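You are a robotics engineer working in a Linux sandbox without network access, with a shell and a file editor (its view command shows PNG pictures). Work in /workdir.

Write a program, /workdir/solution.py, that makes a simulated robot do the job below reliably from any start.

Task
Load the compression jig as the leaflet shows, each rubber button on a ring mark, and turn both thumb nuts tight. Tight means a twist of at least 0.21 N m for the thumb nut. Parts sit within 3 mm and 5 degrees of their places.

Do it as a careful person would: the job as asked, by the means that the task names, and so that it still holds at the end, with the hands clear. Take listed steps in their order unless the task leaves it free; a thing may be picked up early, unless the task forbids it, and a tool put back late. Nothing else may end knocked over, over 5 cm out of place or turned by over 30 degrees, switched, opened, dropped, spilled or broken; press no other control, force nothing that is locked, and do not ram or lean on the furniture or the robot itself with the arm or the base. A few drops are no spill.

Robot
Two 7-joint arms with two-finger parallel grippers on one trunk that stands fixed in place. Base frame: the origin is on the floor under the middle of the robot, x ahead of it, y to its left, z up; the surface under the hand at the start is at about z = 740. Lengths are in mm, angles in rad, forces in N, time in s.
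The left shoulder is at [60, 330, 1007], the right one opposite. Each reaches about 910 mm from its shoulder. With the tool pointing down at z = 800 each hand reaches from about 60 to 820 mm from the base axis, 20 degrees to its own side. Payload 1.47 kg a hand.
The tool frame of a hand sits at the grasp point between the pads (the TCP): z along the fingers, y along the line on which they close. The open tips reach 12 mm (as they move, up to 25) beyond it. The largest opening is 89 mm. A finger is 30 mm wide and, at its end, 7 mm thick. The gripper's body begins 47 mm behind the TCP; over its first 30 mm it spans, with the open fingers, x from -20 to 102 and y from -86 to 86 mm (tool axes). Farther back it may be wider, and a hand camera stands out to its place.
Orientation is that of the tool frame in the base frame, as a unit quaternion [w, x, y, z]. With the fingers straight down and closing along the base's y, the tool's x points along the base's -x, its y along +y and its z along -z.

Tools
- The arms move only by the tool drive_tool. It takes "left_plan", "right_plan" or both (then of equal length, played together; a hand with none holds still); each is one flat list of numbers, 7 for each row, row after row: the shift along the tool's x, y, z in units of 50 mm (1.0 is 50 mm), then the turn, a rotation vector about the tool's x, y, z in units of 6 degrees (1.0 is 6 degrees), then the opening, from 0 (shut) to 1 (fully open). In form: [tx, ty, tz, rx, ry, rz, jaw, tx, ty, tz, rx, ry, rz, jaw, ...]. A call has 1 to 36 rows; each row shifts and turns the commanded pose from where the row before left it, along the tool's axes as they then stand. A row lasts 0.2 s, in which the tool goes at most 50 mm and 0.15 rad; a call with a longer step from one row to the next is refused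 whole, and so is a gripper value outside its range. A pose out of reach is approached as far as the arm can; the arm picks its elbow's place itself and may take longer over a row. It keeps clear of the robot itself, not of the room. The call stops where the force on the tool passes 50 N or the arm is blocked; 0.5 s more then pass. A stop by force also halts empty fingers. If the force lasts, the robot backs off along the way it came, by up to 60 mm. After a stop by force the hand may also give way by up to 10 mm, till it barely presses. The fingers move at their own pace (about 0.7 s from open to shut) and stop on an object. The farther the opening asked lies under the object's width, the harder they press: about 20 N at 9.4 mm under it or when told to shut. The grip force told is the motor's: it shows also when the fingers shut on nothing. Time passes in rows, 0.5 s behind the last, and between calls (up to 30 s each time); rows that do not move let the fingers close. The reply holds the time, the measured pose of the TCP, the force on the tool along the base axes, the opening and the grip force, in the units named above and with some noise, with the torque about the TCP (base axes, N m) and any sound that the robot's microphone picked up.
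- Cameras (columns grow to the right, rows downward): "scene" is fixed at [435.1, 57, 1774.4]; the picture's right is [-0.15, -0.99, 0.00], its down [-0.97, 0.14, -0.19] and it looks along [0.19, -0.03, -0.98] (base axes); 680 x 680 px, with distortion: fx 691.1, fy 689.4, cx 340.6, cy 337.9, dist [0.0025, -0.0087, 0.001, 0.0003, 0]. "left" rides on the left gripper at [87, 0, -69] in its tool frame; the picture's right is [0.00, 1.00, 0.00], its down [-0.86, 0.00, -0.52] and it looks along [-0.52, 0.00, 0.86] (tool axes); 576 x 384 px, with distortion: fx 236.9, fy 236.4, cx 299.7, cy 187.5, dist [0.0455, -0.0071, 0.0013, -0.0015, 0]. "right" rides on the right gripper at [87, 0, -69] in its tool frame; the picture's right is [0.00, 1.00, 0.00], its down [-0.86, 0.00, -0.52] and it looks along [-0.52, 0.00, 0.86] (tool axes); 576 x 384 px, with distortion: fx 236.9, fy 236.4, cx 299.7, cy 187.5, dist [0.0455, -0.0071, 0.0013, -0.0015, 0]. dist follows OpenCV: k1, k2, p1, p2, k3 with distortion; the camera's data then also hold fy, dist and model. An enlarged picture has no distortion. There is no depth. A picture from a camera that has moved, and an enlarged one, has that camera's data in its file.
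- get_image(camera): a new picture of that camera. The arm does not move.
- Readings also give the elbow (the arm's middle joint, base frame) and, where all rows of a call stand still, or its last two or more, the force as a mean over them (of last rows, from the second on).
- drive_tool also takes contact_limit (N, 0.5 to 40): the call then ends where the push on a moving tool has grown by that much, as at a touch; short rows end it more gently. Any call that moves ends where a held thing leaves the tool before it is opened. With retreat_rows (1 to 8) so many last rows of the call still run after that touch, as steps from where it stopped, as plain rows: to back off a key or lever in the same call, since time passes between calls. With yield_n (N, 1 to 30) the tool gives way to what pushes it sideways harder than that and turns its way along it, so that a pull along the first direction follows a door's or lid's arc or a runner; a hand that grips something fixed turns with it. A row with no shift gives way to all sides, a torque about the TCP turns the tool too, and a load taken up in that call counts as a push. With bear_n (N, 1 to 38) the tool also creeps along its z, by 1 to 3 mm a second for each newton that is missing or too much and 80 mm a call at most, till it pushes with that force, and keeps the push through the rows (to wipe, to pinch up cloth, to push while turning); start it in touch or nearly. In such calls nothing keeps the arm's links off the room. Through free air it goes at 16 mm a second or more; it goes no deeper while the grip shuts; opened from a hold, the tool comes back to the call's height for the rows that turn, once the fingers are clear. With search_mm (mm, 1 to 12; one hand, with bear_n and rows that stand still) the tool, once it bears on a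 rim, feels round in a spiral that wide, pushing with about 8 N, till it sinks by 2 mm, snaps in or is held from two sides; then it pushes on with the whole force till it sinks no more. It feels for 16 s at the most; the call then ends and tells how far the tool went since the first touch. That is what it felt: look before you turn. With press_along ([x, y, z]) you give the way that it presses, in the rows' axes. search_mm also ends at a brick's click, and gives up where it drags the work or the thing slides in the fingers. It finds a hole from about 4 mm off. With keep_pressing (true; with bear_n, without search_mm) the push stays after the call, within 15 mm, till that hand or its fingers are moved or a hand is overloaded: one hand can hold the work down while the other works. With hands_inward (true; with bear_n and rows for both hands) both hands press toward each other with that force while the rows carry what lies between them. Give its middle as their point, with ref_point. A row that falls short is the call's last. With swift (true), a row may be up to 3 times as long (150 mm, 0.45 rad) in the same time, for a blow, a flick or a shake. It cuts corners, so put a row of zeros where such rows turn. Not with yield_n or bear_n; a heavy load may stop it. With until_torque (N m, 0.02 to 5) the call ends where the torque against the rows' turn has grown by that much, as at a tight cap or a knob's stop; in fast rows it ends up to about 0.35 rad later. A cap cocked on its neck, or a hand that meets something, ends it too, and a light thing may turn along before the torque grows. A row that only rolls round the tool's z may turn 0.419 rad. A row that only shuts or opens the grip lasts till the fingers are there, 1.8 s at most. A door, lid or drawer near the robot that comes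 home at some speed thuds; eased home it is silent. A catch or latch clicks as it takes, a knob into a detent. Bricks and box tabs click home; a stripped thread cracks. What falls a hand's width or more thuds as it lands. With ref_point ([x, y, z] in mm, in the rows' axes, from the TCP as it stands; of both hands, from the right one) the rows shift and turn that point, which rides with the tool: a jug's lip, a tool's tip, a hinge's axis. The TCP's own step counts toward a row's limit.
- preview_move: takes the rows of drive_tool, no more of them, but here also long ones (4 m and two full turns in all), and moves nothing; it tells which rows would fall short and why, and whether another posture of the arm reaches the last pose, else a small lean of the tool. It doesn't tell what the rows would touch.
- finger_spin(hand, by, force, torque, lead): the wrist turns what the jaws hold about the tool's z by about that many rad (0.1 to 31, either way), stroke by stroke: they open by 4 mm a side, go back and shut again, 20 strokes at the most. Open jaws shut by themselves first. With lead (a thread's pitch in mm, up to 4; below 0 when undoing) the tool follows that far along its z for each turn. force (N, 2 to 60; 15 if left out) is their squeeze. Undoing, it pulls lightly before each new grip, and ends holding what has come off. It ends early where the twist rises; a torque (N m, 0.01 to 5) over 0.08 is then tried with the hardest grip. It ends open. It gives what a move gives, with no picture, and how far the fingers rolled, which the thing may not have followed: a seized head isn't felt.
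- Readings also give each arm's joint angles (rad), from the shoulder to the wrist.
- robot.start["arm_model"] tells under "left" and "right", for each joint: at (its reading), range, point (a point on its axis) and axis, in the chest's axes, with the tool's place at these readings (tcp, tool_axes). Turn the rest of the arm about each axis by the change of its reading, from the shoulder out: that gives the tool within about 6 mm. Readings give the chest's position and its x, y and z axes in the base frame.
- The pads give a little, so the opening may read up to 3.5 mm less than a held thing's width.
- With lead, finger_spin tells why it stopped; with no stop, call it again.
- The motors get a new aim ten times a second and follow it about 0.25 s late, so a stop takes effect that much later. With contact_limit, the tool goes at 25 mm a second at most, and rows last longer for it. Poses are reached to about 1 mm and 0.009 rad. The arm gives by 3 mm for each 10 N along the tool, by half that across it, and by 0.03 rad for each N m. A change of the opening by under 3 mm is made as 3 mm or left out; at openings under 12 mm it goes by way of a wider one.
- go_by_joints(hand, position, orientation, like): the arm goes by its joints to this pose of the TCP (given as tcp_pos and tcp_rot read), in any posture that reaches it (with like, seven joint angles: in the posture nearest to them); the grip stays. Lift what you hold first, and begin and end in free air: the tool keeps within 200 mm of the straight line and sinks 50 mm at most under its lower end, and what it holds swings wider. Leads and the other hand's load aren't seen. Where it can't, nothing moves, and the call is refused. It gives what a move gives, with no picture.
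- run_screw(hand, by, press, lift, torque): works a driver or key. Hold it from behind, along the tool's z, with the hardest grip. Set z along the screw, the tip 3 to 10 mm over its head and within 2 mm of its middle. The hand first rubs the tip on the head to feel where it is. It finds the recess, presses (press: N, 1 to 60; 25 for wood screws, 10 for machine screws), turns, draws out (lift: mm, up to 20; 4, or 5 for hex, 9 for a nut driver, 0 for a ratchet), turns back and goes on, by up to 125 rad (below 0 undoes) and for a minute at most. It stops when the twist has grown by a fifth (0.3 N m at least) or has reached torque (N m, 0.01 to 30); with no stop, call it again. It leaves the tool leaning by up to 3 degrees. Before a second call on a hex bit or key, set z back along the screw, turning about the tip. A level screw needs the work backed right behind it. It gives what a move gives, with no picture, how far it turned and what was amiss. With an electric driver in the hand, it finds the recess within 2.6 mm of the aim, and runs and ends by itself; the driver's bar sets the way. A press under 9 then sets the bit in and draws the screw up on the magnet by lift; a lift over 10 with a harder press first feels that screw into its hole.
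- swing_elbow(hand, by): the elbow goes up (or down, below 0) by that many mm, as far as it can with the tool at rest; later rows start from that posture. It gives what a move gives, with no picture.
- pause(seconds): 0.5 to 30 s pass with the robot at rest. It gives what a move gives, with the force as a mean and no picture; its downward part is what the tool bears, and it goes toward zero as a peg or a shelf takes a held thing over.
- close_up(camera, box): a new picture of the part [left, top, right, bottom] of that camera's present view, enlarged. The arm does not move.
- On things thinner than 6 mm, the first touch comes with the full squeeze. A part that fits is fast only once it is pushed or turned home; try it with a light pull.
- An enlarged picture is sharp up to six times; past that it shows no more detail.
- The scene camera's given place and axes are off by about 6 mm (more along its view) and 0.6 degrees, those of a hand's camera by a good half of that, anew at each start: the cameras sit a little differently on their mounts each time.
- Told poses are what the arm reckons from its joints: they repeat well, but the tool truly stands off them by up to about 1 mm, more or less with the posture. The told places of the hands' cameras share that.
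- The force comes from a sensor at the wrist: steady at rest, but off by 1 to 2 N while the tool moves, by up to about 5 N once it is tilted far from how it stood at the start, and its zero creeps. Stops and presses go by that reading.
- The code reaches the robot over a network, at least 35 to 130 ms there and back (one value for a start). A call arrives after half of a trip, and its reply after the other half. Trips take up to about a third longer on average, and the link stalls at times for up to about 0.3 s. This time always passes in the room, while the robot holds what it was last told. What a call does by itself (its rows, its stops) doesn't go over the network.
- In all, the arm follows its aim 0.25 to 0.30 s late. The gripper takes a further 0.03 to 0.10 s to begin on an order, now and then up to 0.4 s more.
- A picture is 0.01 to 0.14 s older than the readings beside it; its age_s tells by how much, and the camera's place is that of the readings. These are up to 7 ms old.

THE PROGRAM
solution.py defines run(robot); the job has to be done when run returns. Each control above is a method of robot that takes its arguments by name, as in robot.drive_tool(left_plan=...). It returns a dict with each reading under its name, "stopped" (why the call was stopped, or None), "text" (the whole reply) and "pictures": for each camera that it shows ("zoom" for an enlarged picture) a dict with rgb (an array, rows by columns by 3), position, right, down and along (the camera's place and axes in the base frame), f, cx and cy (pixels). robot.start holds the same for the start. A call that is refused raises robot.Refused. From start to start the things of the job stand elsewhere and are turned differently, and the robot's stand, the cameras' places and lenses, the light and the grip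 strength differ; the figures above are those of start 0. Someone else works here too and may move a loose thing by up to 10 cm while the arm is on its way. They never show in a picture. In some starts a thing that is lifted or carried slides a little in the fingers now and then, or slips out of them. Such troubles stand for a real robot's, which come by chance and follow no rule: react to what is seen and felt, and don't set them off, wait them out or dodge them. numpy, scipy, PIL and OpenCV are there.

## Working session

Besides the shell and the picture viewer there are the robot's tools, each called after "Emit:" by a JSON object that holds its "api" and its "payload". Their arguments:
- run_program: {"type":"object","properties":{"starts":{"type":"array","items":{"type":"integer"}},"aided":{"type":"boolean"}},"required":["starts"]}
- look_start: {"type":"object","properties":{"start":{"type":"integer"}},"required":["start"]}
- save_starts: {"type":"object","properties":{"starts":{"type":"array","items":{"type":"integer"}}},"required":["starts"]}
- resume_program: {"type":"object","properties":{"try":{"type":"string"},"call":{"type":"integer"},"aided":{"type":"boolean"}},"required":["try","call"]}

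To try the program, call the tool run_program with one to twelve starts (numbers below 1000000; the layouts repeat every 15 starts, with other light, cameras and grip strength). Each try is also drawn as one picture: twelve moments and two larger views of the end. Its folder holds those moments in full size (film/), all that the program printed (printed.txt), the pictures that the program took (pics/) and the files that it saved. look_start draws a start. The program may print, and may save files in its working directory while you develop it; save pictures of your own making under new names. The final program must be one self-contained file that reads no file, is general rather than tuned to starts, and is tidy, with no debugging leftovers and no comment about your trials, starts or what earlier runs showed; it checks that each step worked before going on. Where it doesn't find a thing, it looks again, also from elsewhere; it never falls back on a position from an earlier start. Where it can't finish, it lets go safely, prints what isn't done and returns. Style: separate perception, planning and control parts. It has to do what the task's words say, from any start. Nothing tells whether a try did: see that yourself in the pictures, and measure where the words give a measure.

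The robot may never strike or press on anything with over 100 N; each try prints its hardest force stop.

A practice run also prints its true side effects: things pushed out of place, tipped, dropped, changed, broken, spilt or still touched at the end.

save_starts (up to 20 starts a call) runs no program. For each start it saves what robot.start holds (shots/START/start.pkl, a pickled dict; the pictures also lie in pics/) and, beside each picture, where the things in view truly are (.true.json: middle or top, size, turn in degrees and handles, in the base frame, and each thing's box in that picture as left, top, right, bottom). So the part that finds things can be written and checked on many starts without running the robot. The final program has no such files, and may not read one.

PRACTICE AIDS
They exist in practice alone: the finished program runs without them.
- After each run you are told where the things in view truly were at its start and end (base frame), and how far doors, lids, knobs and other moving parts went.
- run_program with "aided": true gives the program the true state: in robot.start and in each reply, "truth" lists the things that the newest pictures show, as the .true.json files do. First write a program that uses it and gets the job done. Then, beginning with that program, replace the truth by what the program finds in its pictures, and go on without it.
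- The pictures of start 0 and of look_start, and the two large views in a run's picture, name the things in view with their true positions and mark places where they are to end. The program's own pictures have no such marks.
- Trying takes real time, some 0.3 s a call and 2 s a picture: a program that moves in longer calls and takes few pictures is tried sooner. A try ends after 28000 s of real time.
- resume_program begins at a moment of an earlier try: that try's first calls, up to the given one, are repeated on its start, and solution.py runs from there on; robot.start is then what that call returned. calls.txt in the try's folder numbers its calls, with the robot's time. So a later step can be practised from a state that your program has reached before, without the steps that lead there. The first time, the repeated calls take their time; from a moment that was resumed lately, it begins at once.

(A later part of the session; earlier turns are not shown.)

```bash
cd /workdir; sed -n 1,330p src/d_plan.py
```

```text
# ---------------------------------------------------------------------------
# Planning
# ---------------------------------------------------------------------------

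SHOULDERS = {"left": np.array([60.0, 330.0, 1007.0]), "right": np.array([60.0, -330.0, 1007.0])}
ARM_SPAN = 649.0                        # shoulder to wrist, stretched
WRIST_BACK, WRIST_ASIDE = 247.0, 76.0   # the wrist's place, seen from the TCP
WIDE_OPEN = 89.0
FINGER_WIDTH = 30.0
CAMERA_AT = np.array([87.0, 0.0, -69.0])
CAMERA_SLANT = 31.2                     # of its view against the fingers
WRIST_TURN = 120.0                      # either way from straight outward
CROSS_REACH = 520.0                     # sideways from the shoulder
LEANS = tuple(np.arange(0.0, 33.0, 4.0))
FLIP_LEANS = (64.0, -19.0)               # between these, the hand and its camera stay clear of the bench
PLUCK_OPENING = 42.0                    # takes a round part whichever way it lies
PLATE_DRAWS = (0.0, 6.0, 12.0, 18.0)
JAW_PLAY = 5.0                          # between an open finger and the part
LEAST_MARGIN, NUT_MARGIN = 5.0, 8.0     # of the arm's reach
LEAST_ROOM, FAIR_ROOM, AMPLE_ROOM = 1.5, 4.0, 8.0


@dataclass(frozen=True, eq=False)
class Stance:
    """A tool pose with the jaws level: the camera's side faces the heading, and the fingers lean that way."""
    p: np.ndarray
    heading: float
    lean: float

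    @property
    def pose(self):
        ahead, lean = unit(self.heading), np.radians(self.lean)
        x = ahead * np.cos(lean) + UP * np.sin(lean)
        z = ahead * np.sin(lean) - UP * np.cos(lean)
        return Pose(self.p, np.column_stack([x, unit(self.heading - 90), z]))

    def shifted(self, shift):
        return replace(self, p=self.p + shift)

    def toward(self, other, share):
        return Stance(*(a + share * (b - a) for a, b in
                        ((self.p, other.p), (self.heading, other.heading), (self.lean, other.lean))))


def outward(side, point):
    """The bearing of a point from a shoulder."""
    return bearing(point - SHOULDERS[side])


def reach_margin(side, stance):
    """How far the arm is from being stretched."""
    axis = stance.pose.R[:, 2]
    line = stance.p - WRIST_BACK * axis - SHOULDERS[side]
    along = line @ axis
    return ARM_SPAN - float(np.hypot(np.linalg.norm(line - along * axis) - WRIST_ASIDE, along))


def can_reach(side, stances, margin=LEAST_MARGIN):
    return all(reach_margin(side, stance) > margin and abs(stance.p[1] - SHOULDERS[side][1]) < CROSS_REACH
               and abs(stance.heading - outward(side, stance.p)) < WRIST_TURN for stance in stances)


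def within_reach(side, stance, margin=5.0):
    """The stance, drawn toward the shoulder as far as the arm needs."""
    while reach_margin(side, stance) < margin and apart(stance.p, SHOULDERS[side]) > 300:
        stance = stance.shifted(-2.0 * unit(outward(side, stance.p)))
    return stance


def hand_boxes(opening):
    """The hand as boxes (low corner, high corner) in the tool's frame."""
    tip, gap = tip_length(opening), opening / 2
    finger = [((-15, gap, tip - 44), (15, gap + 7, tip)),
              ((-10, gap, tip - 44), (10, gap + 14, tip - 7)),
              ((-15, gap, -36), (15, gap + 30, tip - 40)),
              ((-15, gap, -80), (15, gap + 52, -30))]
    mirrored = [((x0, -y1, z0), (x1, -y0, z1)) for (x0, y0, z0), (x1, y1, z1) in finger]
    body = [((-22, -50, -80), (22, 50, -47)), ((-38, -52, -200), (38, 52, -80)),
            ((-58, -18, -124), (-30, 18, -80)), ((30, -16, -130), (112, 16, -65))]
    return np.array(finger + mirrored + body, float)


def finger_solids(tool, opening, margin):
    """Corners of the fingers and their links, as they stand before the hand's camera."""
    tip, gap = tip_length(opening), opening / 2 - margin
    wide = 15.0 + margin
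    outlines = [[(gap, tip + margin), (gap + 7 + 2 * margin, tip + margin), (gap, tip - 44), (gap + 9, tip - 44)],
                [(gap + 5, tip - 7), (gap + 15 + 2 * margin, tip - 7), (gap, -45), (gap + 19 + 2 * margin, tip - 42)],
                [(gap, tip - 42), (gap + 19 + 2 * margin, tip - 40), (gap + 56, -45), (gap - 2, -45)]]
    return [tool.to_world([(x, sign * y, z) for x in (-half, half) for y, z in outline])
            for outline, half in zip(outlines, (wide, wide - 4, wide)) for sign in (-1, 1)]


def held_boxes(held):
    """A held thing as boxes in the tool's frame."""
    half = width_of(held.kind) / 2
    cuts = np.linspace(-0.5, 0.5, 5) * PLATE_SIZE[0] if held.kind == "plate" else (-half, half)
    pieces = [held.pose.to_world([(x, y, z) for x in ends for y in (-half, half) for z in (0, -height_of(held.kind))])
              for ends in zip(cuts, cuts[1:])]
    return np.array([(corners.min(0), corners.max(0)) for corners in pieces])


def column(point, radius, low, high):
    """Points on an upright cylinder."""
    levels = np.linspace(high, low, int((high - low) / 6) + 2)
    return np.concatenate([arc(at_height(point, z), radius, count=int(radius) + 5) for z in levels])


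def slab(pose, size):
    """Points on the top and the sides of a box whose top's middle has this pose."""
    x, y = (np.linspace(-side / 2, side / 2, int(side / 7) + 2) for side in size[:2])
    top = np.array([(a, b, 0.0) for a in x for b in y])
    rim = top[(abs(top[:, 0]) == x[-1]) | (abs(top[:, 1]) == y[-1])]
    return pose.to_world(np.concatenate([top] + [rim - UP * z for z in np.arange(7.0, size[2], 7.0)]))


def outside_slab(pose, size, points):
    """Level distance of points from a box's outline; zero inside."""
    return np.linalg.norm(np.maximum(abs(pose.to_local(points)[..., :2]) - np.array(size[:2]) / 2, 0), axis=-1)


def outside_thing(thing, points):
    if thing.kind == "plate":
        return outside_slab(thing.pose, PLATE_SIZE, points)
    return np.linalg.norm((points - thing.p)[..., :2], axis=-1) - SHAPES[thing.kind].radius


def thing_points(thing):
    if thing.kind == "plate":
        return slab(thing.pose, (*PLATE_SIZE[:2], min(thing.p[2] - TABLE, 22.0)))
    top = thing.p[2] if thing.score else thing.floor + width_of(thing.kind)
    return column(thing.p, SHAPES[thing.kind].radius, thing.floor + 4, top)


def clearance(stance, boxes, points):
    """The least distance from the points to boxes in the tool's frame; below zero inside them."""
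    local = stance.pose.to_local(points).astype(np.float32)
    low, high = boxes.astype(np.float32).transpose(1, 0, 2)
    local = local[((local > low.min(0) - 20) & (local < high.max(0) + 20)).all(1), None]
    if not len(local):
        return 20.0
    beyond = np.maximum(low - local, local - high)
    squares = (np.maximum(beyond, 0) ** 2).sum(-1).min()
    return float(min(np.sqrt(squares), 20.0) if squares > 0 else beyond.max(-1).min())


def near(points, place, radius):
    return points[np.hypot(*(points[:, :2] - place[:2]).T) < radius]


@dataclass(frozen=True)
class Slot:
    """A part's place in the jig; level counts the plates under it."""
    kind: str
    level: int
    along: float = 0.0

    @property
    def side(self):
        return "left" if self.along > 0 else "right"


def spacer_slots(level):
    return [Slot("spacer", level, stud) for stud in STUDS]


def button_slots(level):
    return [Slot(LAYERS[level], level, mark) for mark in MARKS]


NUT_SLOTS = {"left": Slot("nut", len(LAYERS), STUDS[1]), "right": Slot("nut", len(LAYERS), STUDS[0])}


class Bench:
    """What is known of the bench: the jig, what is in it, and what lies about."""

    def __init__(self):
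        self.jig = None                 # the base's top; its x axis runs from the right stud to the left
        self.filled = set()
        self.gaps = {}                  # between a nut and the top plate, by its slot
        self.loose = []
        self.hints = []                 # of parts on the jig's top layer
        self.survey = None
        self.foreign = np.zeros((0, 3))
        self.mishaps = []               # (place, heading) of grips that failed
        self.doubted = {}               # things that were not borne out, with what was there instead, if anything

    @property
    def level(self):
        return sum(slot.kind == "plate" for slot in self.filled)

    def deck(self, level):
        return self.jig.shifted(UP * level * LAYER_HEIGHT)

    def seat(self, slot):
        """A part as it sits in its slot."""
        height = LAYER_HEIGHT if slot.kind == "plate" else height_of(slot.kind) + self.gaps.get(slot, 0.0)
        return Thing(slot.kind, Pose(self.deck(slot.level).along(slot.along, height), self.jig.R))

    def stud_end(self, along):
        return self.jig.along(along, STUD_LENGTH)

    def on_jig(self, thing):
        return outside_slab(self.jig, BASE_SIZE, thing.p) < 5

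    def lying(self, kind):
        return [thing for thing in self.loose if thing.kind == kind]

    def strays(self):
        """The loose parts that lie on top of the jig."""
        return [thing for thing in self.loose if self.on_jig(thing) and thing.floor > TABLE + 5]

    def wanting(self, kind):
        """How many parts of a kind are not in the jig yet."""
        return KIT[kind] - sum(slot.kind == kind for slot in self.filled)

    def points(self, without=None):
        """Points on all that a hand has to keep clear of."""
        parts = [self.foreign] + [thing_points(thing) for thing in self.loose if thing is not without]
        if self.jig is not None:
            parts.append(slab(self.jig, BASE_SIZE))
            parts += [column(end, STUD_RADIUS, self.jig.p[2], end[2]) for end in map(self.stud_end, STUDS)]
            parts += [thing_points(self.seat(slot)) for slot in self.filled]
        return np.concatenate(parts)

    def amended(self, thing):
        """A thing as closer looks have shown it, or None."""
        for seen, instead in self.doubted.items():
            thing = instead if thing and thing.among([seen], 6.0) else thing
        return thing

    def adopt(self, survey):
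        """Take the loose parts from a survey, the clearest first."""
        self.survey = survey
        seen = [thing for thing in survey.things if not self.on_jig(thing)]
        seen = [hint for hint in self.hints if not hint.among([thing for thing in seen if thing.score], 20.0)] + seen
        things = [thing for thing in self.strays() if thing.score]
        things += sorted(filter(None, map(self.amended, seen)), key=lambda thing: -thing.score)
        self.loose = [thing for kind in KIT
                      for thing in [thing for thing in things if thing.kind == kind][:self.wanting(kind)]]

    def take_stock(self, survey):
        """Adopt a survey of the untouched bench: what is over is not of the kit, and is taken to be tall."""
        self.adopt(survey)
        self.doubted.update({thing: None for thing in survey.things if thing.kind in SHAPES and thing not in self.loose})
        ground = survey.grid.points(TABLE)
        unknown = np.maximum.accumulate(survey.bare, axis=0) & ~survey.bare
        unknown &= outside_slab(self.jig, BASE_SIZE, ground) > 22
        for thing in self.loose:
            unknown &= outside_thing(thing, ground) > (40 if thing.kind == "plate" else 14)
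        depth = ndimage.distance_transform_edt(ndimage.binary_opening(unknown, iterations=8)) * survey.grid.step
        ground[..., 2] += np.minimum(1.7 * depth + 10, 140)
        self.foreign = ground[::7, ::7][depth[::7, ::7] > 4]


def grasp_stance(thing, heading, lean, draw=0.0):
    """Where the tool holds a part, with its finger tips just clear of what the part stands on.

    With draw, the tool stands so much nearer to the robot, and the closing jaws draw the part there.
    """
    axes = Stance(np.zeros(3), heading, lean).pose.R
    if thing.kind == "plate" and thing.floor > TABLE + RACK_HEIGHT - 4:
        aside, depth = 0.0, PLATE_SIZE[2] + 1.0
    else:
        aside = min(7.0, 0.35 * lean)
        spare = 4.0 if thing.kind == "nut" else 1.6
        room = thing.p[2] - TABLE if thing.kind == "plate" else height_of(thing.kind)
        depth = room - spare - (FINGER_WIDTH / 2 - aside) * np.sin(np.radians(lean))
    tip = thing.p - UP * depth + aside * axes[:, 0] - draw * np.sign(axes[0, 1]) * axes[:, 1]
    return Stance(tip - tip_length(width_of(thing.kind)) * axes[:, 2], heading, lean)


def gripped(thing, stance):
    """A thing in the tool's frame, once the jaws have centred and squared it."""
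    normal = thing.pose.R[:, 2]
    pitch = np.arctan2(normal @ unit(stance.heading), normal[2])
    held = stance.pose.inverse() @ Pose.level(thing.p, stance.heading)
    return Thing(thing.kind, Pose(held.p * [1, 0, 1], held.R @ turn([0.0, pitch, 0.0])))


def carrying(held, top, heading):
    """The stance in which a held thing is level, with its top's middle at top."""
    normal = held.pose.R[:, 2]
    stance = Stance(np.zeros(3), heading, float(np.degrees(np.arctan2(normal[0], -normal[2]))))
    return stance.shifted(top - (stance.pose @ held.pose).p)


def camera_stance(side, target, heading, lean, distance, slant=CAMERA_SLANT - 8.0):
    """A stance from which the hand's camera sees the target, clear of the fingers."""
    axes = Stance(np.zeros(3), heading, lean).pose.R
    sight = np.array([-np.sin(np.radians(slant)), 0.0, np.cos(np.radians(slant))])
    return within_reach(side, Stance(target - axes @ (CAMERA_AT + distance * sight), heading, lean), 10.0)


def parking(side, eye, area):
    """A place of rest beside the robot where the arm hides as little of the area as can be from the eye."""
    sights = area.points(TABLE)[::20, ::20].reshape(-1, 3) - eye
    sights /= np.linalg.norm(sights, axis=1)[:, None]
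    sign = np.sign(SHOULDERS[side][1])

    def hidden(place):
        hand = np.linspace(place + UP * 40, place + UP * 265, 8) - eye
        return (np.linalg.norm(np.cross(sights[:, None], hand), axis=-1).min(1) < 70).sum() // 20

    place = min((np.array([x, sign * y, 930.0]) for x, y in ((330, 430), (280, 520), (220, 560))), key=hidden)
    return Stance(place, outward(side, place) - sign * 80, 0.0)


def route(side, start, goal, boxes, points):
    """Stances from start to goal, as low as the things under way allow."""
    count = int(max(apart(start.p, goal.p) / 14, abs(goal.heading - start.heading) / 4,
                    abs(goal.lean - start.lean) / 4)) + 2
    way = [start.toward(goal, share) for share in np.linspace(0, 1, count)]

    def raised(stance, z):
        return within_reach(side, replace(stance, p=at_height(stance.p, z)))

    heights = np.full(count, max(min(start.p[2], goal.p[2]), TABLE + 55))
    for k, stance in enumerate(way):
        while heights[k] < TABLE + 260 and clearance(raised(stance, heights[k]), boxes, points) < 14:
            heights[k] += 8
    heights = ndimage.maximum_filter1d(heights, 5, mode="nearest")
    heights[0], heights[-1] = max(heights[0], start.p[2]), max(heights[-1], goal.p[2])
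    heights = (heights - 14.0 * abs(np.arange(count)[:, None] - np.arange(count))).max(1)
    heights = np.minimum(np.maximum.accumulate(heights), np.maximum.accumulate(heights[::-1])[::-1])
    return [raised(stance, z) for stance, z in zip(way, heights)] + [goal]


@dataclass(frozen=True)
class Grip:
```

```bash
cd /workdir; sed -n 331,600p src/d_plan.py
```

```text
    heading: float
    draw: float
    room: float                         # between the hand and other things
    merit: float


@dataclass(frozen=True, eq=False)
class Move:
    """One hand takes a thing and puts it at a goal; the lean stays, so the thing stays level."""
    side: str
    lean: float
    thing: Thing
    goal: Thing
    take: Grip
    put: Grip

    @property
    def room(self):
        return min(self.take.room, self.put.room)

    @property
    def merit(self):
        return 2 * min(self.take.merit, self.put.merit) + self.take.merit + self.put.merit - 0.004 * self.lean ** 2


def open_for(kind, draw=0.0):
    return min(width_of(kind) + 2 * (JAW_PLAY + draw), WIDE_OPEN)


def best_grip(side, lean, draw, thing, points, rise, mishaps):
    """The best heading for a hand that comes down on a thing from rise above it; None if it can't reach."""
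    boxes = hand_boxes(open_for(thing.kind, draw))
    ahead = outward(side, thing.p)
    if abs(thing.p[1] - SHOULDERS[side][1]) > CROSS_REACH:
        return None
    best = None
    for heading in thing.pose.yaw + np.arange(-360, 361, 180 if thing.kind == "plate" else 10):
        if abs(heading - ahead) > WRIST_TURN:
            continue
        stance = grasp_stance(thing, heading, lean, draw)
        sweep = [stance.shifted(UP * z) for z in np.linspace(0, rise, int(rise / 28) + 2)]
        margin = min(reach_margin(side, sweep[0]), reach_margin(side, sweep[-1]))
        if margin < (1.0 if thing.kind == "nut" and thing.floor > TABLE + 40 else LEAST_MARGIN):
            continue
        failed = sum(apart(place, thing.p) < 12 and abs(heading - tried) < 25 for place, tried in mishaps)
        merit = 0.06 * min(margin, 22) - 0.008 * abs(heading - ahead) - 3.0 * failed - 0.08 * draw
        if best is None or merit + AMPLE_ROOM > best.merit:
            room = min(clearance(stance, boxes, points) for stance in sweep)
            if best is None or merit + min(room, AMPLE_ROOM) > best.merit:
                best = Grip(float(heading), draw, room, merit + min(room, AMPLE_ROOM))
    return best


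def plan_move(bench, thing, goals, sides=tuple(SHOULDERS), leans=LEANS):
    """The best way to bring a thing to one of the goals, or None."""
    points = bench.points(without=thing)

    def gripper_of(target):
        around = near(points[points[:, 2] > target.floor + 1], target.p, 170)
        over_jig = outside_slab(bench.jig, BASE_SIZE, target.p) == 0
        rise = bench.stud_end(0)[2] + 6 - target.floor if over_jig else 26.0
        return lambda side, lean, draw=0.0: best_grip(side, lean, draw, target, around, rise, bench.mishaps)

    taker, putters = gripper_of(thing), [gripper_of(goal) for goal in goals]
    moves = []
    for side in sides:
        for lean in leans:
            takes = (taker(side, lean, draw) for draw in (PLATE_DRAWS if thing.kind == "plate" else (0.0,)))
            take = next(filter(None, takes), None)
            puts = [putter(side, lean) for putter in putters] if take else []
            moves += [Move(side, lean, thing, goal, take, put) for goal, put in zip(goals, puts) if put]
    return max(moves, key=lambda move: move.merit, default=None)


def plan_filling(bench, slot):
    """A move that brings a part straight to a slot, or None."""
    seat = bench.seat(slot)
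    parts = bench.lying(slot.kind)
    if slot.kind in LAYERS:             # the slots that are hardest to reach come first, so they get the choice
        parts.sort(key=lambda thing: (thing.floor < TABLE + 5, -apart(thing.p, SHOULDERS["right"])))
    else:
        parts.sort(key=lambda thing: apart(thing.p, seat.p))
    moves = []
    for thing in parts:
        if slot.kind == "nut":
            move = plan_move(bench, thing, [seat], [slot.side], [0.0])
        else:
            move = plan_move(bench, thing, [seat])
        if move and move.room > FAIR_ROOM:
            return move
        moves += [move] if move and move.room > LEAST_ROOM else []
    return max(moves, key=lambda move: move.room, default=None)


def free_spots(bench, thing, side, lane=(), count=2):
    """Open places near a thing where it can stand, out of the jig's lane and in a hand's upright reach."""
    survey = bench.survey
    ground = survey.grid.points(TABLE)
    parts = [other for other in bench.loose + [thing] if other.kind != "plate"]
    bare = survey.bare | (np.min([outside_thing(part, ground) for part in parts], axis=0) < 10)
    open_ground = ndimage.distance_transform_edt(np.pad(bare, 1))[1:-1, 1:-1] * survey.grid.step
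    spots, room = ground[::8, ::8].reshape(-1, 3), open_ground[::8, ::8].ravel() - 4
    for other in bench.loose:
        room = np.minimum(room, outside_thing(other, spots)) if other is not thing else room
    for pose in (bench.jig, *lane):
        room = np.minimum(room, outside_slab(pose, BASE_SIZE, spots) - 8)
    span = np.linalg.norm((spots - SHOULDERS[side])[:, :2], axis=1)
    way = np.linalg.norm((spots - thing.p)[:, :2], axis=1)
    fit = (room > 26) & (span < 690) & (span > 430) & (way > 25)
    chosen = []
    for spot in spots[fit][np.argsort(0.06 * way[fit] - np.minimum(room[fit], 44))]:
        if len(chosen) < count and all(apart(spot, other.p) > 50 for other in chosen):
            chosen.append(Thing(thing.kind, Pose(spot + UP * height_of(thing.kind))))
    return chosen


def plan_aside(bench, things, lane=(), side=None):
    """A move that sets one of the things down on open ground, or None."""
    moves = []
    for thing in things:
        user = side or ("left" if thing.kind == "nut" or thing.p[1] > 0 else "right")
        move = plan_move(bench, thing, free_spots(bench, thing, user, lane))
        if move and move.room > FAIR_ROOM:
            return move
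        moves += [move] if move and move.room > LEAST_ROOM else []
    return max(moves, key=lambda move: move.room, default=None)


def plan_easing(bench, slot):
    """A move that sets a part for the slot in a handier place, or else takes its neighbour away; or None."""
    parts = bench.lying(slot.kind)
    others = [thing for thing in bench.loose if thing.kind not in (slot.kind, "plate")]

    def distance(thing):
        return min(outside_thing(part, thing.p) for part in parts)

    neighbours = sorted((thing for thing in others if distance(thing) < 45), key=distance)
    side = "right" if slot.kind in LAYERS else slot.side
    return slot.kind != "plate" and plan_aside(bench, parts, side=side) or plan_aside(bench, neighbours)


def pad_stance(point, heading, lean, across, back):
    """The stance that has a point on the pads, so far toward the camera's side and so far back from their tips."""
    axes = Stance(point, heading, lean).pose.R
    return Stance(point - axes @ [across, 0.0, tip_length(width_of("nut")) - back], heading, lean)


def top_of(part):
    """The height of a round part's highest point, however it lies."""
    return part.pose.to_world(np.concatenate(rims_of(part.kind)))[:, 2].max()


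def plan_topple(bench, thing, part):
    """A hand and its stroke, with shut jaws, to tip a part from its edge onto open ground; a nut toward its collar."""
    middle, survey = at_height(part.middle, top_of(part) - 7), bench.survey
    points, boxes = near(bench.points(without=thing), middle, 220), hand_boxes(0.0)
    strokes = []
    for about in (0, 180):
        way = bearing(-part.pose.R[:, 2]) + about
        ground = survey.grid.read(survey.bare, middle + np.arange(35.0, 60.0)[:, None] * unit(way))
        if ground.mean() < 0.6 or len(near(points, middle + 20 * unit(way), 19)):
            continue
        for side, aside, lean in product(SHOULDERS, (-90, 90), (0.0, 8.0, 16.0, 24.0)):
            swing = wrap(way + aside - outward(side, middle))
            start, end = (pad_stance(middle + distance * unit(way), outward(side, middle) + swing, lean, -0.4 * lean, 0)
                          for distance in (-25.0, 8.0))
            stroke = [start.shifted(UP * 30), start, start.toward(end, 0.5), end, end.shifted(UP * 30)]
            if can_reach(side, stroke) and min(clearance(stance, boxes, points) for stance in stroke) > LEAST_ROOM:
                strokes.append((100 * (part.kind == "nut" and not about) - 5 * lean - 0.5 * abs(swing), side, stroke))
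    return max(strokes, key=lambda entry: entry[0], default=(None,) * 3)[1:]


def plan_pluck(bench, thing, part):
    """A hand, its stance to take a part however it lies (if need be off its middle), and one to put it in the open."""
    points, boxes = bench.points(without=thing), hand_boxes(PLUCK_OPENING)

    def stances(side, place, floor, lean, across, height):
        around = near(points[points[:, 2] > floor + 1], place, 170)
        point = at_height(place, floor + height + (FINGER_WIDTH / 2 + across) * np.sin(np.radians(lean)))
        for swing in range(-110, 111, 10):
            stance = pad_stance(point, outward(side, place) + swing, lean, across, 0)
            sweep = [stance.shifted(UP * z) for z in (0, 30, 60)]
            if can_reach(side, sweep):
                yield min(clearance(stance, boxes, around) for stance in sweep) - 0.004 * abs(swing), stance

    takes, top, axis = [], top_of(part), part.pose.R[:, 2]
    for side, lean, across, height in product(SHOULDERS, (0, 12, 24), (-10, -5, 0, 5, 10), (1.6, 10, 18)):
        hold = top - thing.floor - height - (FINGER_WIDTH / 2 + across) * np.sin(np.radians(lean))
        for room, stance in stances(side, part.middle, thing.floor, lean, across, height) if hold > 3 else ():
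            askew = abs(axis @ stance.pose.R[:, 1])
            merit = min(room, 4) + 0.3 * min(hold, 14) - 0.12 * abs(across) - 0.03 * lean - askew * (9 - 8 * askew)
            takes += [(merit, side, stance, across)] * (room > 0.5)
    for _, side, take, across in sorted(takes, key=lambda entry: -entry[0])[:3]:
        puts = [entry for spot in free_spots(bench, thing, side)
                for entry in stances(side, spot.p, TABLE, take.lean, across, 1.6) if entry[0] > LEAST_ROOM]
        if puts:
            return side, take, max(puts, key=lambda entry: entry[0])[1]
    return None, None, None


def quarter_turns(nut, heading):
    """Two sweeps, each from a grip to a release, that together turn over a nut that lies collar up."""
    first, last = FLIP_LEANS
    heights = (KNURL / 2, SHAPES["nut"].radius, height_of("nut") - KNURL / 2)   # of the knurl's middle
    sweeps = []
    for start, end in zip(heights, heights[1:]):
        across = (start - 1.5 - 4.4 * np.cos(np.radians(first))) / np.sin(np.radians(first)) - FINGER_WIDTH / 2
        steps = [(start, first)] + [(27.0, lean) for lean in np.linspace(first, last, 8)] + [(end, last)]
        sweeps.append([pad_stance(at_height(nut.p, nut.floor + z), heading, lean, across, 4.4) for z, lean in steps])
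    return sweeps


def plan_flip(bench, nut, side):
    """An open place where a hand has the room to turn over a nut, and the heading for it."""
    boxes, points, flips = hand_boxes(open_for("nut")), bench.points(), []
    for rank, spot in enumerate(free_spots(bench, nut, side, count=8)):
        for aside in range(-60, 61, 20):
            sweep = quarter_turns(spot, outward(side, spot.p) + aside)[0]
            if can_reach(side, sweep, 20.0):
                room = min(clearance(stance, boxes, points) for stance in sweep)
                flips += [(min(room, 15) - 0.5 * rank - 0.02 * abs(aside), spot, sweep[0].heading)] * (room > 3)
    return max(flips, key=lambda entry: entry[0], default=(None,) * 3)[1:]


def nut_margin(jig):
    """How well each hand reaches upright over its stud with a nut."""
    rise = STUD_LENGTH + height_of("nut") + 16
    return min(reach_margin(side, Stance(jig.along(slot.along, rise), 0.0, 0.0)) for side, slot in NUT_SLOTS.items())


def plan_drag(bench):
    """The shortest shift of the jig that brings both studs into upright reach."""
    plates = np.concatenate([thing_points(plate) for plate in bench.lying("plate")] + [bench.foreign])
    for distance in np.arange(0.0, 200.0):
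        shifts = [distance * unit(way) for way in range(150, 211, 3)]
        shifts = [shift for shift in shifts if nut_margin(bench.jig.shifted(shift)) >= NUT_MARGIN]
        if shifts:
            return max(shifts, key=lambda shift: nut_margin(bench.jig.shifted(shift))
                       + min(outside_slab(bench.jig.shifted(shift), BASE_SIZE, plates).min(initial=12), 12))
    return np.zeros(3)


def lane_of(jig, shift):
    return [jig.shifted(share * shift) for share in np.linspace(0, 1, 5)]


def in_lane(bench, lane):
    return [thing for thing in bench.loose if thing.kind != "plate"
            and min(outside_slab(pose, BASE_SIZE, thing.p) for pose in lane[1:]) < SHAPES[thing.kind].radius + 9]


def stud_stance(bench, side):
    """Where a hand holds its stud, low down, to draw the jig along."""
    heading = outward(side, bench.jig.p) + (-10.0 if side == "left" else 10.0)
    axes = Stance(np.zeros(3), heading, 22.0).pose.R
    tip = bench.jig.along(NUT_SLOTS[side].along, max(38.0, bench.level * LAYER_HEIGHT + 17)) + 4 * axes[:, 0]
    return Stance(tip - tip_length(2 * STUD_RADIUS) * axes[:, 2], heading, 22.0)
```

```bash
cd /workdir; cat src/e_ctrl.py; sed -n 1,250p src/f_job.py
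```

```text
# ---------------------------------------------------------------------------
# Control
# ---------------------------------------------------------------------------


class Setback(Exception):
    """A step did not work out; the job looks again and retries."""


class Link:
    """The robot, with its newest readings."""

    def __init__(self, robot):
        self.robot = robot
        self.readings = robot.start
        self.lenses = robot.start["pictures"]

    def call(self, name, **arguments):
        try:
            reply = getattr(self.robot, name)(**arguments)
        except self.robot.Refused as refusal:
            raise Setback(f"{name} was refused: {refusal}") from refusal
        if "left_tcp_pos" in reply:
            self.readings = reply
        return reply

    def drive(self, plans, **options):
        """Play rows for one hand or both; tells whether they ran to their end."""
        length = max(map(len, plans.values()))
        for first in range(0, length, 36):
            chunks = {}
            for side, rows in plans.items():
                padded = rows + [[0.0] * 6 + rows[-1][6:]] * (length - len(rows))
                chunks[side + "_plan"] = [float(value) for row in padded[first:first + 36] for value in row]
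            if self.call("drive_tool", **chunks, **options)["stopped"]:
                return False
        return True

    def picture(self, camera):
        return self.call("get_image", camera=camera)["pictures"][camera]

    def close_up(self, camera, whole, points):
        """An enlarged picture of the points, given a view of the camera's whole picture."""
        pixels = whole.project(points)
        size = np.array(whole.rgb.shape[1::-1], float)
        half = size * np.clip((np.ptp(pixels, axis=0) / size).max(), 1 / 6, 1.0) / 2
        middle = np.clip((pixels.min(0) + pixels.max(0)) / 2, half, size - half)
        box = np.clip([*(middle - half), *(middle + half)], 0, [*size, *size])
        return self.call("close_up", camera=camera, box=[float(value) for value in box])["pictures"]["zoom"]


class Hand:
    """One arm with its gripper and its camera."""

    def __init__(self, link, side):
        self.link, self.side = link, side
        self.opening = WIDE_OPEN
        self.held = None                # the thing in the jaws, in the tool's frame
        self.mount = np.zeros(6)
        self.white = None               # the bench's colour in this camera
        self.calibrated = False
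        self.lens = self.pose.inverse() @ View(link.lenses[side]).told

    def reading(self, name):
        return self.link.readings[f"{self.side}_{name}"]

    @property
    def pose(self):
        w, x, y, z = self.reading("tcp_rot")
        return Pose(np.array(self.reading("tcp_pos"), float), Rotation.from_quat([x, y, z, w]).as_matrix())

    @property
    def stance(self):
        """The present stance, its heading counted the way the wrist is wound."""
        pose = self.pose
        wound = np.degrees(self.reading("joint angles")[6]) * (1 if self.side == "left" else -1)
        rough = outward(self.side, pose.p) + wound
        heading = rough + wrap(bearing(pose.R[:, 1]) + 90 - rough)
        return Stance(pose.p, heading, float(np.degrees(np.arcsin(pose.R[2, 0]))))

    @property
    def width(self):
        return self.reading("gripper_width")

    @property
    def force(self):
        return np.array(self.reading("force"), float)

    @property
    def load(self):
        """The held thing in the room."""
        return Thing(self.held.kind, self.pose @ self.held.pose)

    @property
    def boxes(self):
        if self.held:
            return np.concatenate([hand_boxes(self.width), held_boxes(self.held)])
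        return np.concatenate([hand_boxes(self.width), hand_boxes(self.opening)])

    def grips(self, width):
        return self.opening == 0 and -4.0 < self.width - width < 2.5

    def check_hold(self):
        if self.held and not self.grips(width_of(self.held.kind)):
            raise Setback(f"the {self.held.kind} part has left the {self.side} hand")

    def still_rows(self, count):
        return [[0.0] * 6 + [self.opening / WIDE_OPEN]] * count

    def rows(self, stances, step):
        """Rows that lead from the present pose through the stances, at most step mm each."""
        way = [self.stance] + list(stances)
        lengths = [max(np.linalg.norm(b.p - a.p) / step, np.hypot(b.heading - a.heading, b.lean - a.lean) / 7.5, 1e-6)
                   for a, b in zip(way, way[1:])]
        marks = np.concatenate([[0], np.cumsum(lengths)])
        rows, last = [], self.pose
        for mark in np.linspace(0, marks[-1], int(np.ceil(marks[-1])) + 1)[1:]:
            leg = min(np.searchsorted(marks, mark) - 1, len(lengths) - 1)
            pose = way[leg].toward(way[leg + 1], (mark - marks[leg]) / lengths[leg]).pose
            change = last.inverse() @ pose
            rows.append([*(change.p / 50), *(np.degrees(turn_vector(change.R)) / 6), self.opening / WIDE_OPEN])
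            last = pose
        return rows

    def shift_rows(self, shift, step):
        count = int(np.ceil(np.linalg.norm(shift) / step)) or 1
        return [[*(self.pose.R.T @ shift / count / 50), 0, 0, 0, self.opening / WIDE_OPEN]] * count

    def follow(self, stances, step=36.0):
        """Go through the stances in free air, and come to rest."""
        finished = self.link.drive({self.side: self.rows(stances, step) + self.still_rows(2)})
        self.check_hold()
        if not finished or np.linalg.norm(self.pose.p - stances[-1].p) > 8:
            raise Setback(f"the {self.side} hand did not get to its place")

    def rise(self, height, step=16.0):
        self.follow([within_reach(self.side, self.stance.shifted(UP * height), 2.0)], step)

    def feel_to(self, place, step, limit):
        """Go to a place until something pushes back; tells how far above it the tool ends."""
        self.link.drive({self.side: self.shift_rows(place - self.pose.p, step)}, contact_limit=limit)
        self.check_hold()
        return self.pose.p[2] - place[2]

    def raise_elbow(self):
        """Keep to one posture, since the arm's own error changes with the elbow's place."""
        self.link.call("swing_elbow", hand=self.side, by=200.0)
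        self.check_hold()

    def seek_stud(self):
        """Bear down with the held part and feel round; tells whether it sank over a stud."""
        plan = {self.side + "_plan": self.still_rows(1)[0] * 2}
        down = [float(value) for value in -self.pose.R[2]]
        reply = self.link.call("drive_tool", **plan, bear_n=5.0, search_mm=4.0, press_along=down)
        self.check_hold()
        return "sank" in (reply["stopped"] or "")

    def lower_to(self, floor, step, limit):
        """Lower the held part's underside to a height; tells how far above it the part ends."""
        return self.feel_to(self.pose.p + UP * (floor - self.load.floor), step, limit)

    def set_opening(self, opening):
        self.opening = opening
        self.link.drive({self.side: self.still_rows(1)})

    def let_go(self):
        kind, self.held = self.held.kind, None
        self.set_opening(open_for(kind))

    def view(self, points=None):
        """A view from the hand's camera, placed by the tool's reading; enlarged round the points, if given."""
        told = self.pose @ self.lens
        if points is None:
            picture = self.link.picture(self.side)
        else:
            picture = self.link.close_up(self.side, View(self.link.lenses[self.side], self.mount).stand_at(told), points)
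        view = View(picture, self.mount)
        return view.stand_at(Pose(told.p, view.told.R))

    def look(self, points=None):
        """The same with the fingers blanked."""
        view = self.view(points)
        view.hide(finger_solids(self.pose, self.width, 1.2 if self.calibrated else 5.0))
        return view


# ---------------------------------------------------------------------------
# The job
# ---------------------------------------------------------------------------

WORK_AREA = Grid((700.0, -45.0), (235.0, 430.0))
LOOKOUTS = [np.array([x, y, TABLE]) for x in (570.0, 780.0) for y in (-40.0, -310.0, 230.0)]
HOVER = 58.0                            # above a grip, for the last look at a part
SEATED = 2.4                            # the most that a button may be off its mark
PITCH = 1.5
TWIST = 0.3                             # N m, with a margin over what counts as tight
LEAPFROG = 0.35                         # how far one nut may get ahead of the other
LONGEST_SPIN = 17.0                     # rad in one call
PATIENCE = 10                           # setbacks in a row without progress


class Job:
    def __init__(self, robot):
        self.link = Link(robot)
        self.hands = {side: Hand(self.link, side) for side in SHOULDERS}
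        eye = View(self.link.lenses["scene"]).camera.p
        self.parking = {side: parking(side, eye, WORK_AREA) for side in SHOULDERS}
        self.bench = Bench()
        self.scene_mount = np.zeros(6)
        self.ready = False              # the jig is found and the cameras are squared
        self.origin = None              # where the part in the hand was taken from
        self.setbacks = 0

    @property
    def variation(self):
        """A number between -1 and 1 that changes with each setback, so that no look is just repeated."""
        return float(np.sin(2.4 * self.setbacks))

    # Getting about

    def move_to(self, hand, goal):
        way = route(hand.side, hand.stance, goal, hand.boxes, self.bench.points())
        hand.follow(way, 26.0 if hand.held else 36.0)

    def travel(self, hand, goal):
        """Go to a place of work, with the other hand out of the way."""
        for other in self.hands.values():
            if other is not hand:
                self.park(other)
        self.move_to(hand, goal)
        hand.raise_elbow()

    def park(self, hand):
        if np.linalg.norm(hand.pose.p - self.parking[hand.side].p) > 15:
            self.move_to(hand, self.parking[hand.side])

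    def park_both(self):
        for hand in self.hands.values():
            self.park(hand)

    # Looking

    def scene_view(self):
        self.park_both()
        whole = View(self.link.lenses["scene"], self.scene_mount)
        length, width = WORK_AREA.half
        middle = at_height(WORK_AREA.middle, TABLE)
        halves = [middle + [(x, y, 0) for x in (-length, length) for y in ends] for ends in ((-width, 15), (-15, width))]
        return Mosaic([self.link.close_up("scene", whole, corners) for corners in halves], self.scene_mount)

    def survey(self):
        self.bench.adopt(survey_bench(self.scene_view(), WORK_AREA))

    def search(self, kind):
        """Look for a thing that the scene camera does not show, with the hands' cameras."""
        bench, doubtful = self.bench, []
        for place in LOOKOUTS:
            hand = self.hands["left" if place[1] > 0 else "right"]
            hand.opening = WIDE_OPEN
            heading = outward(hand.side, place) + 25 * self.variation
            self.travel(hand, camera_stance(hand.side, place, heading, 22, 280, 12))
            for thing in survey_bench(hand.look(), Grid(place, 190)).things:
                if thing.kind == kind and (kind == "base" or not bench.on_jig(thing)):
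                    if thing.score and not thing.among(bench.doubted, 15.0):
                        return thing
                    doubtful.append(thing)
        if not doubtful:
            raise Setback(f"no {kind} part is in sight")
        return max(doubtful, key=lambda thing: thing.score - sum(thing.among([other], 15.0) for other in bench.doubted))

    def find_jig(self):
        """Find the empty base, and use its ring marks to square all three cameras with the arms."""
        view = self.scene_view()
        survey = survey_bench(view, WORK_AREA)
        bases = [thing for thing in survey.things if thing.kind == "base" and not thing.among(self.bench.doubted, 10)]
        self.bench.jig = (bases[0] if bases else self.search("base")).pose
        self.bench.take_stock(survey)
        for hand in self.hands.values():
            if not hand.calibrated:
                self.calibrate(hand)
        if bases:
            self.scene_mount[:3] += view.told.R.T @ at_height(self.bench.jig.p - bases[0].p, 0.0)
        self.bench.doubted.clear()
        self.bench.take_stock(survey_bench(self.scene_view(), WORK_AREA))
        self.ready = True

    def calibrate(self, hand):
        sightings = []
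        inward = 1 if hand.side == "right" else -1
        jig = self.bench.jig
        for swing, lean in ((-60, 10), (20, 25), (85, 5)):
            heading = outward(hand.side, jig.p) + inward * swing + 15 * self.variation
            self.travel(hand, camera_stance(hand.side, jig.p, heading, lean, 215))
            view = hand.view()
            pose, share = locate_marks(view, jig, 20 if sightings else 40, (-3, 0, 3), (5, 5, 8, 0, 0, 3))
            if share < 0.6:
                self.bench.doubted.update({} if sightings else {Thing("base", jig): None})
                raise Setback("the jig's ring marks do not show")
            sightings.append((view, hand.pose, pose))
            jig = Pose(at_height(pose.p, jig.p[2]), pose.R)
        mount, jig, miss = calibrate_mount(sightings, hand.width)
        if miss > 1.5:
            raise Setback("the views of the jig do not agree")
        hand.mount, hand.calibrated = mount, True
        hand.white = np.median([bench_colour(view, jig.p) for view, _, _ in sightings], axis=0)
        self.bench.jig = Pose(at_height(jig.p, TABLE + BASE_SIZE[2]), jig.R)

    def sight_jig(self, hand):
        """Stand over the jig and measure its place; returns the view."""
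        bench = self.bench
        hand.opening = WIDE_OPEN
        self.travel(hand, camera_stance(hand.side, bench.jig.p, bench.jig.yaw - 90 + 10 * self.variation, 20, 220))
        view = hand.look(slab(bench.jig, (270, 110, 0)))
        jig, score = locate_jig(view, bench.jig, bench.level)
        if score < 0.35:
            jig, score = locate_jig(self.scene_view(), bench.jig, bench.level, 120, 30)
            bench.jig = jig if score > 0.35 else bench.jig
            raise Setback("the jig is no longer where it was")
        bench.jig = jig
        return view

    def inspect(self, hand):
        """Look down on the jig: where it stands, and what lies on its top layer."""
        bench = self.bench
        view = self.sight_jig(hand)
        level = bench.level
        if level == len(LAYERS):
            slots = set(NUT_SLOTS.values())
            on_studs = {slot for slot in slots if nut_shows(view, bench.deck(level).along(slot.along), hand.white)}
            bench.gaps = {slot: bench.gaps.get(slot, 6.0) for slot in on_studs}
        elif bench.filled >= set(button_slots(level)) and locate_marks(view, bench.deck(level + 1), 3)[1] > 0.8:
            bench.filled.add(Slot("plate", level))
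            return
        else:
            slots = set(spacer_slots(level) + button_slots(level))
            on_studs = {slot for slot in spacer_slots(level) if spacer_score(view, bench.seat(slot).p) > 0.3}
        bench.filled = bench.filled - slots | on_studs
        self.sort_deck(hand, view, slots)

    def sort_deck(self, hand, view, slots):
        """Tell the parts on the top layer that sit in their slots from those that lie astray, on it or beside it."""
        bench = self.bench
        deck, size = bench.deck(bench.level), PLATE_SIZE if bench.level else BASE_SIZE
        grid = Grid(deck.p, (90, 140), 0.7)

        def on_deck(thing):
            clear_of_studs = min(apart(thing.p, deck.along(stud)) for stud in STUDS) > 15
            return clear_of_studs and outside_slab(deck, size, thing.p) == 0

        parts = list(filter(on_deck, find_round_parts(view, grid, deck.p[2], hand.white, 0.9)))
        known = parts + [bench.seat(slot) for slot in slots & bench.filled]
        bench.hints = list(filter(on_deck, find_hints(view, grid, deck.p[2], hand.white, known)))
        bench.hints += [hint for hint in find_hints(view, grid, TABLE, hand.white, known)
                        if 0 < outside_slab(deck, size, hint.p) and outside_slab(bench.jig, BASE_SIZE, hint.p) < 16]
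        bench.hints = [hint for hint in bench.hints if locate_resting(view, hint, 8).score > 0.42]
        bench.loose = [thing for thing in bench.loose if not bench.on_jig(thing)]
        for part in parts:
            part.pose = locate_round_part(view, part.kind, part.pose, 2, (2, 2, 0, 0, 0, 0))[0]
            seated = {slot for slot in slots if part.among([bench.seat(slot)], SEATED)}
            bench.filled |= seated
            bench.loose += [] if seated else [part]

    def sight_loose(self, hand, thing):
        """Where a loose part is exactly, if it plainly lies as it should, and which other parts show round it."""
        view = hand.look()
        if thing.kind == "plate":
            pose, share = locate_plate(view, thing.pose)
            return Thing("plate", pose) if share > 0.45 else None, []
        found, others = locate_upright(view, thing, hand.white)
        if found and found.kind == "nut":
            lying = locate_resting(hand.look(column(found.p, 36, found.floor, found.floor + 30)), found, 10)
            found = found if lying.pose.tilt < 20 else None
        return found if found and found.score > 0.68 else None, others

    def examine(self, hand, thing):
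        """Look straight down at a round part that is not plain to see; returns it as it lies."""
        bench = self.bench
        hand.opening = WIDE_OPEN
        self.travel(hand, camera_stance(hand.side, thing.p, outward(hand.side, thing.p) + 30 * self.variation, 16, 215))
        known = [other for other in bench.loose + list(map(bench.seat, bench.filled))
                 if other is not thing and other.kind != "plate" and other.floor >= thing.floor - 2]
        part = locate_tumbled(hand.look(column(thing.p, 58, thing.floor, thing.floor + 30)), thing, hand.white, known)
        if not part:
            bench.doubted[thing] = None
            raise Setback(f"the {thing.kind} part is no longer where it was")
        return part

    def sight_load(self, hand, view):
        """Measure how the held part lies in the jaws."""
        load = hand.load
        if load.kind == "plate":
            pose, score = locate_marks(view, load.pose, 10, (0,), (3, 3, 3, 0.5, 3, 1), PLATE_CIRCLES)
        else:
            pose, score = locate_held_part(view, load, unit(hand.stance.heading))
        if score < 0.15:
            raise Setback(f"the {load.kind} part does not lie square in the hand")
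        hand.held = Thing(load.kind, hand.pose.inverse() @ pose)

    def sight_stud(self, view, along):
        """Correct the jig's place by the end of one stud."""
        expected = self.bench.stud_end(along)
        end, score = locate_stud(view, expected, 15, 6)
        if score < (0.25 if apart(end, expected) < 2.5 else 0.45):
            raise Setback("the stud does not show")
        self.bench.jig = self.bench.jig.shifted(end - expected)

    # Handling parts

    def take(self, move):
        """Look closely at the part of a move and pick it up; one that has tumbled is set right instead."""
        hand, bench, planned = self.hands[move.side], self.bench, move.thing
        hover = grasp_stance(planned, move.take.heading, move.lean, move.take.draw).shifted(UP * HOVER)
        self.approach(hand, hover, open_for(planned.kind, move.take.draw))
        thing, others = self.sight_loose(hand, planned)
        if thing:
            return self.grip(move, thing, others)
        if planned.kind == "plate":
            bench.doubted[planned] = None
            raise Setback("the plate is no longer where it was")
        part = self.examine(hand, planned)
        if part.on_edge:
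            self.dislodge(planned, part)
        thing = part.upright(planned.floor)
        if apart(thing.p, planned.p) > 12:
            bench.doubted[planned] = thing
            raise Setback(f"the {planned.kind} part is not where it seemed to be")
        self.approach(hand, hover, open_for(planned.kind))
        self.grip(move, thing, others)
        if part.pose.tilt > 90:
            self.flip(hand)
        return hand

    def approach(self, hand, stance, opening):
        hand.opening = opening
        self.travel(hand, within_reach(hand.side, stance, 8.0))
```

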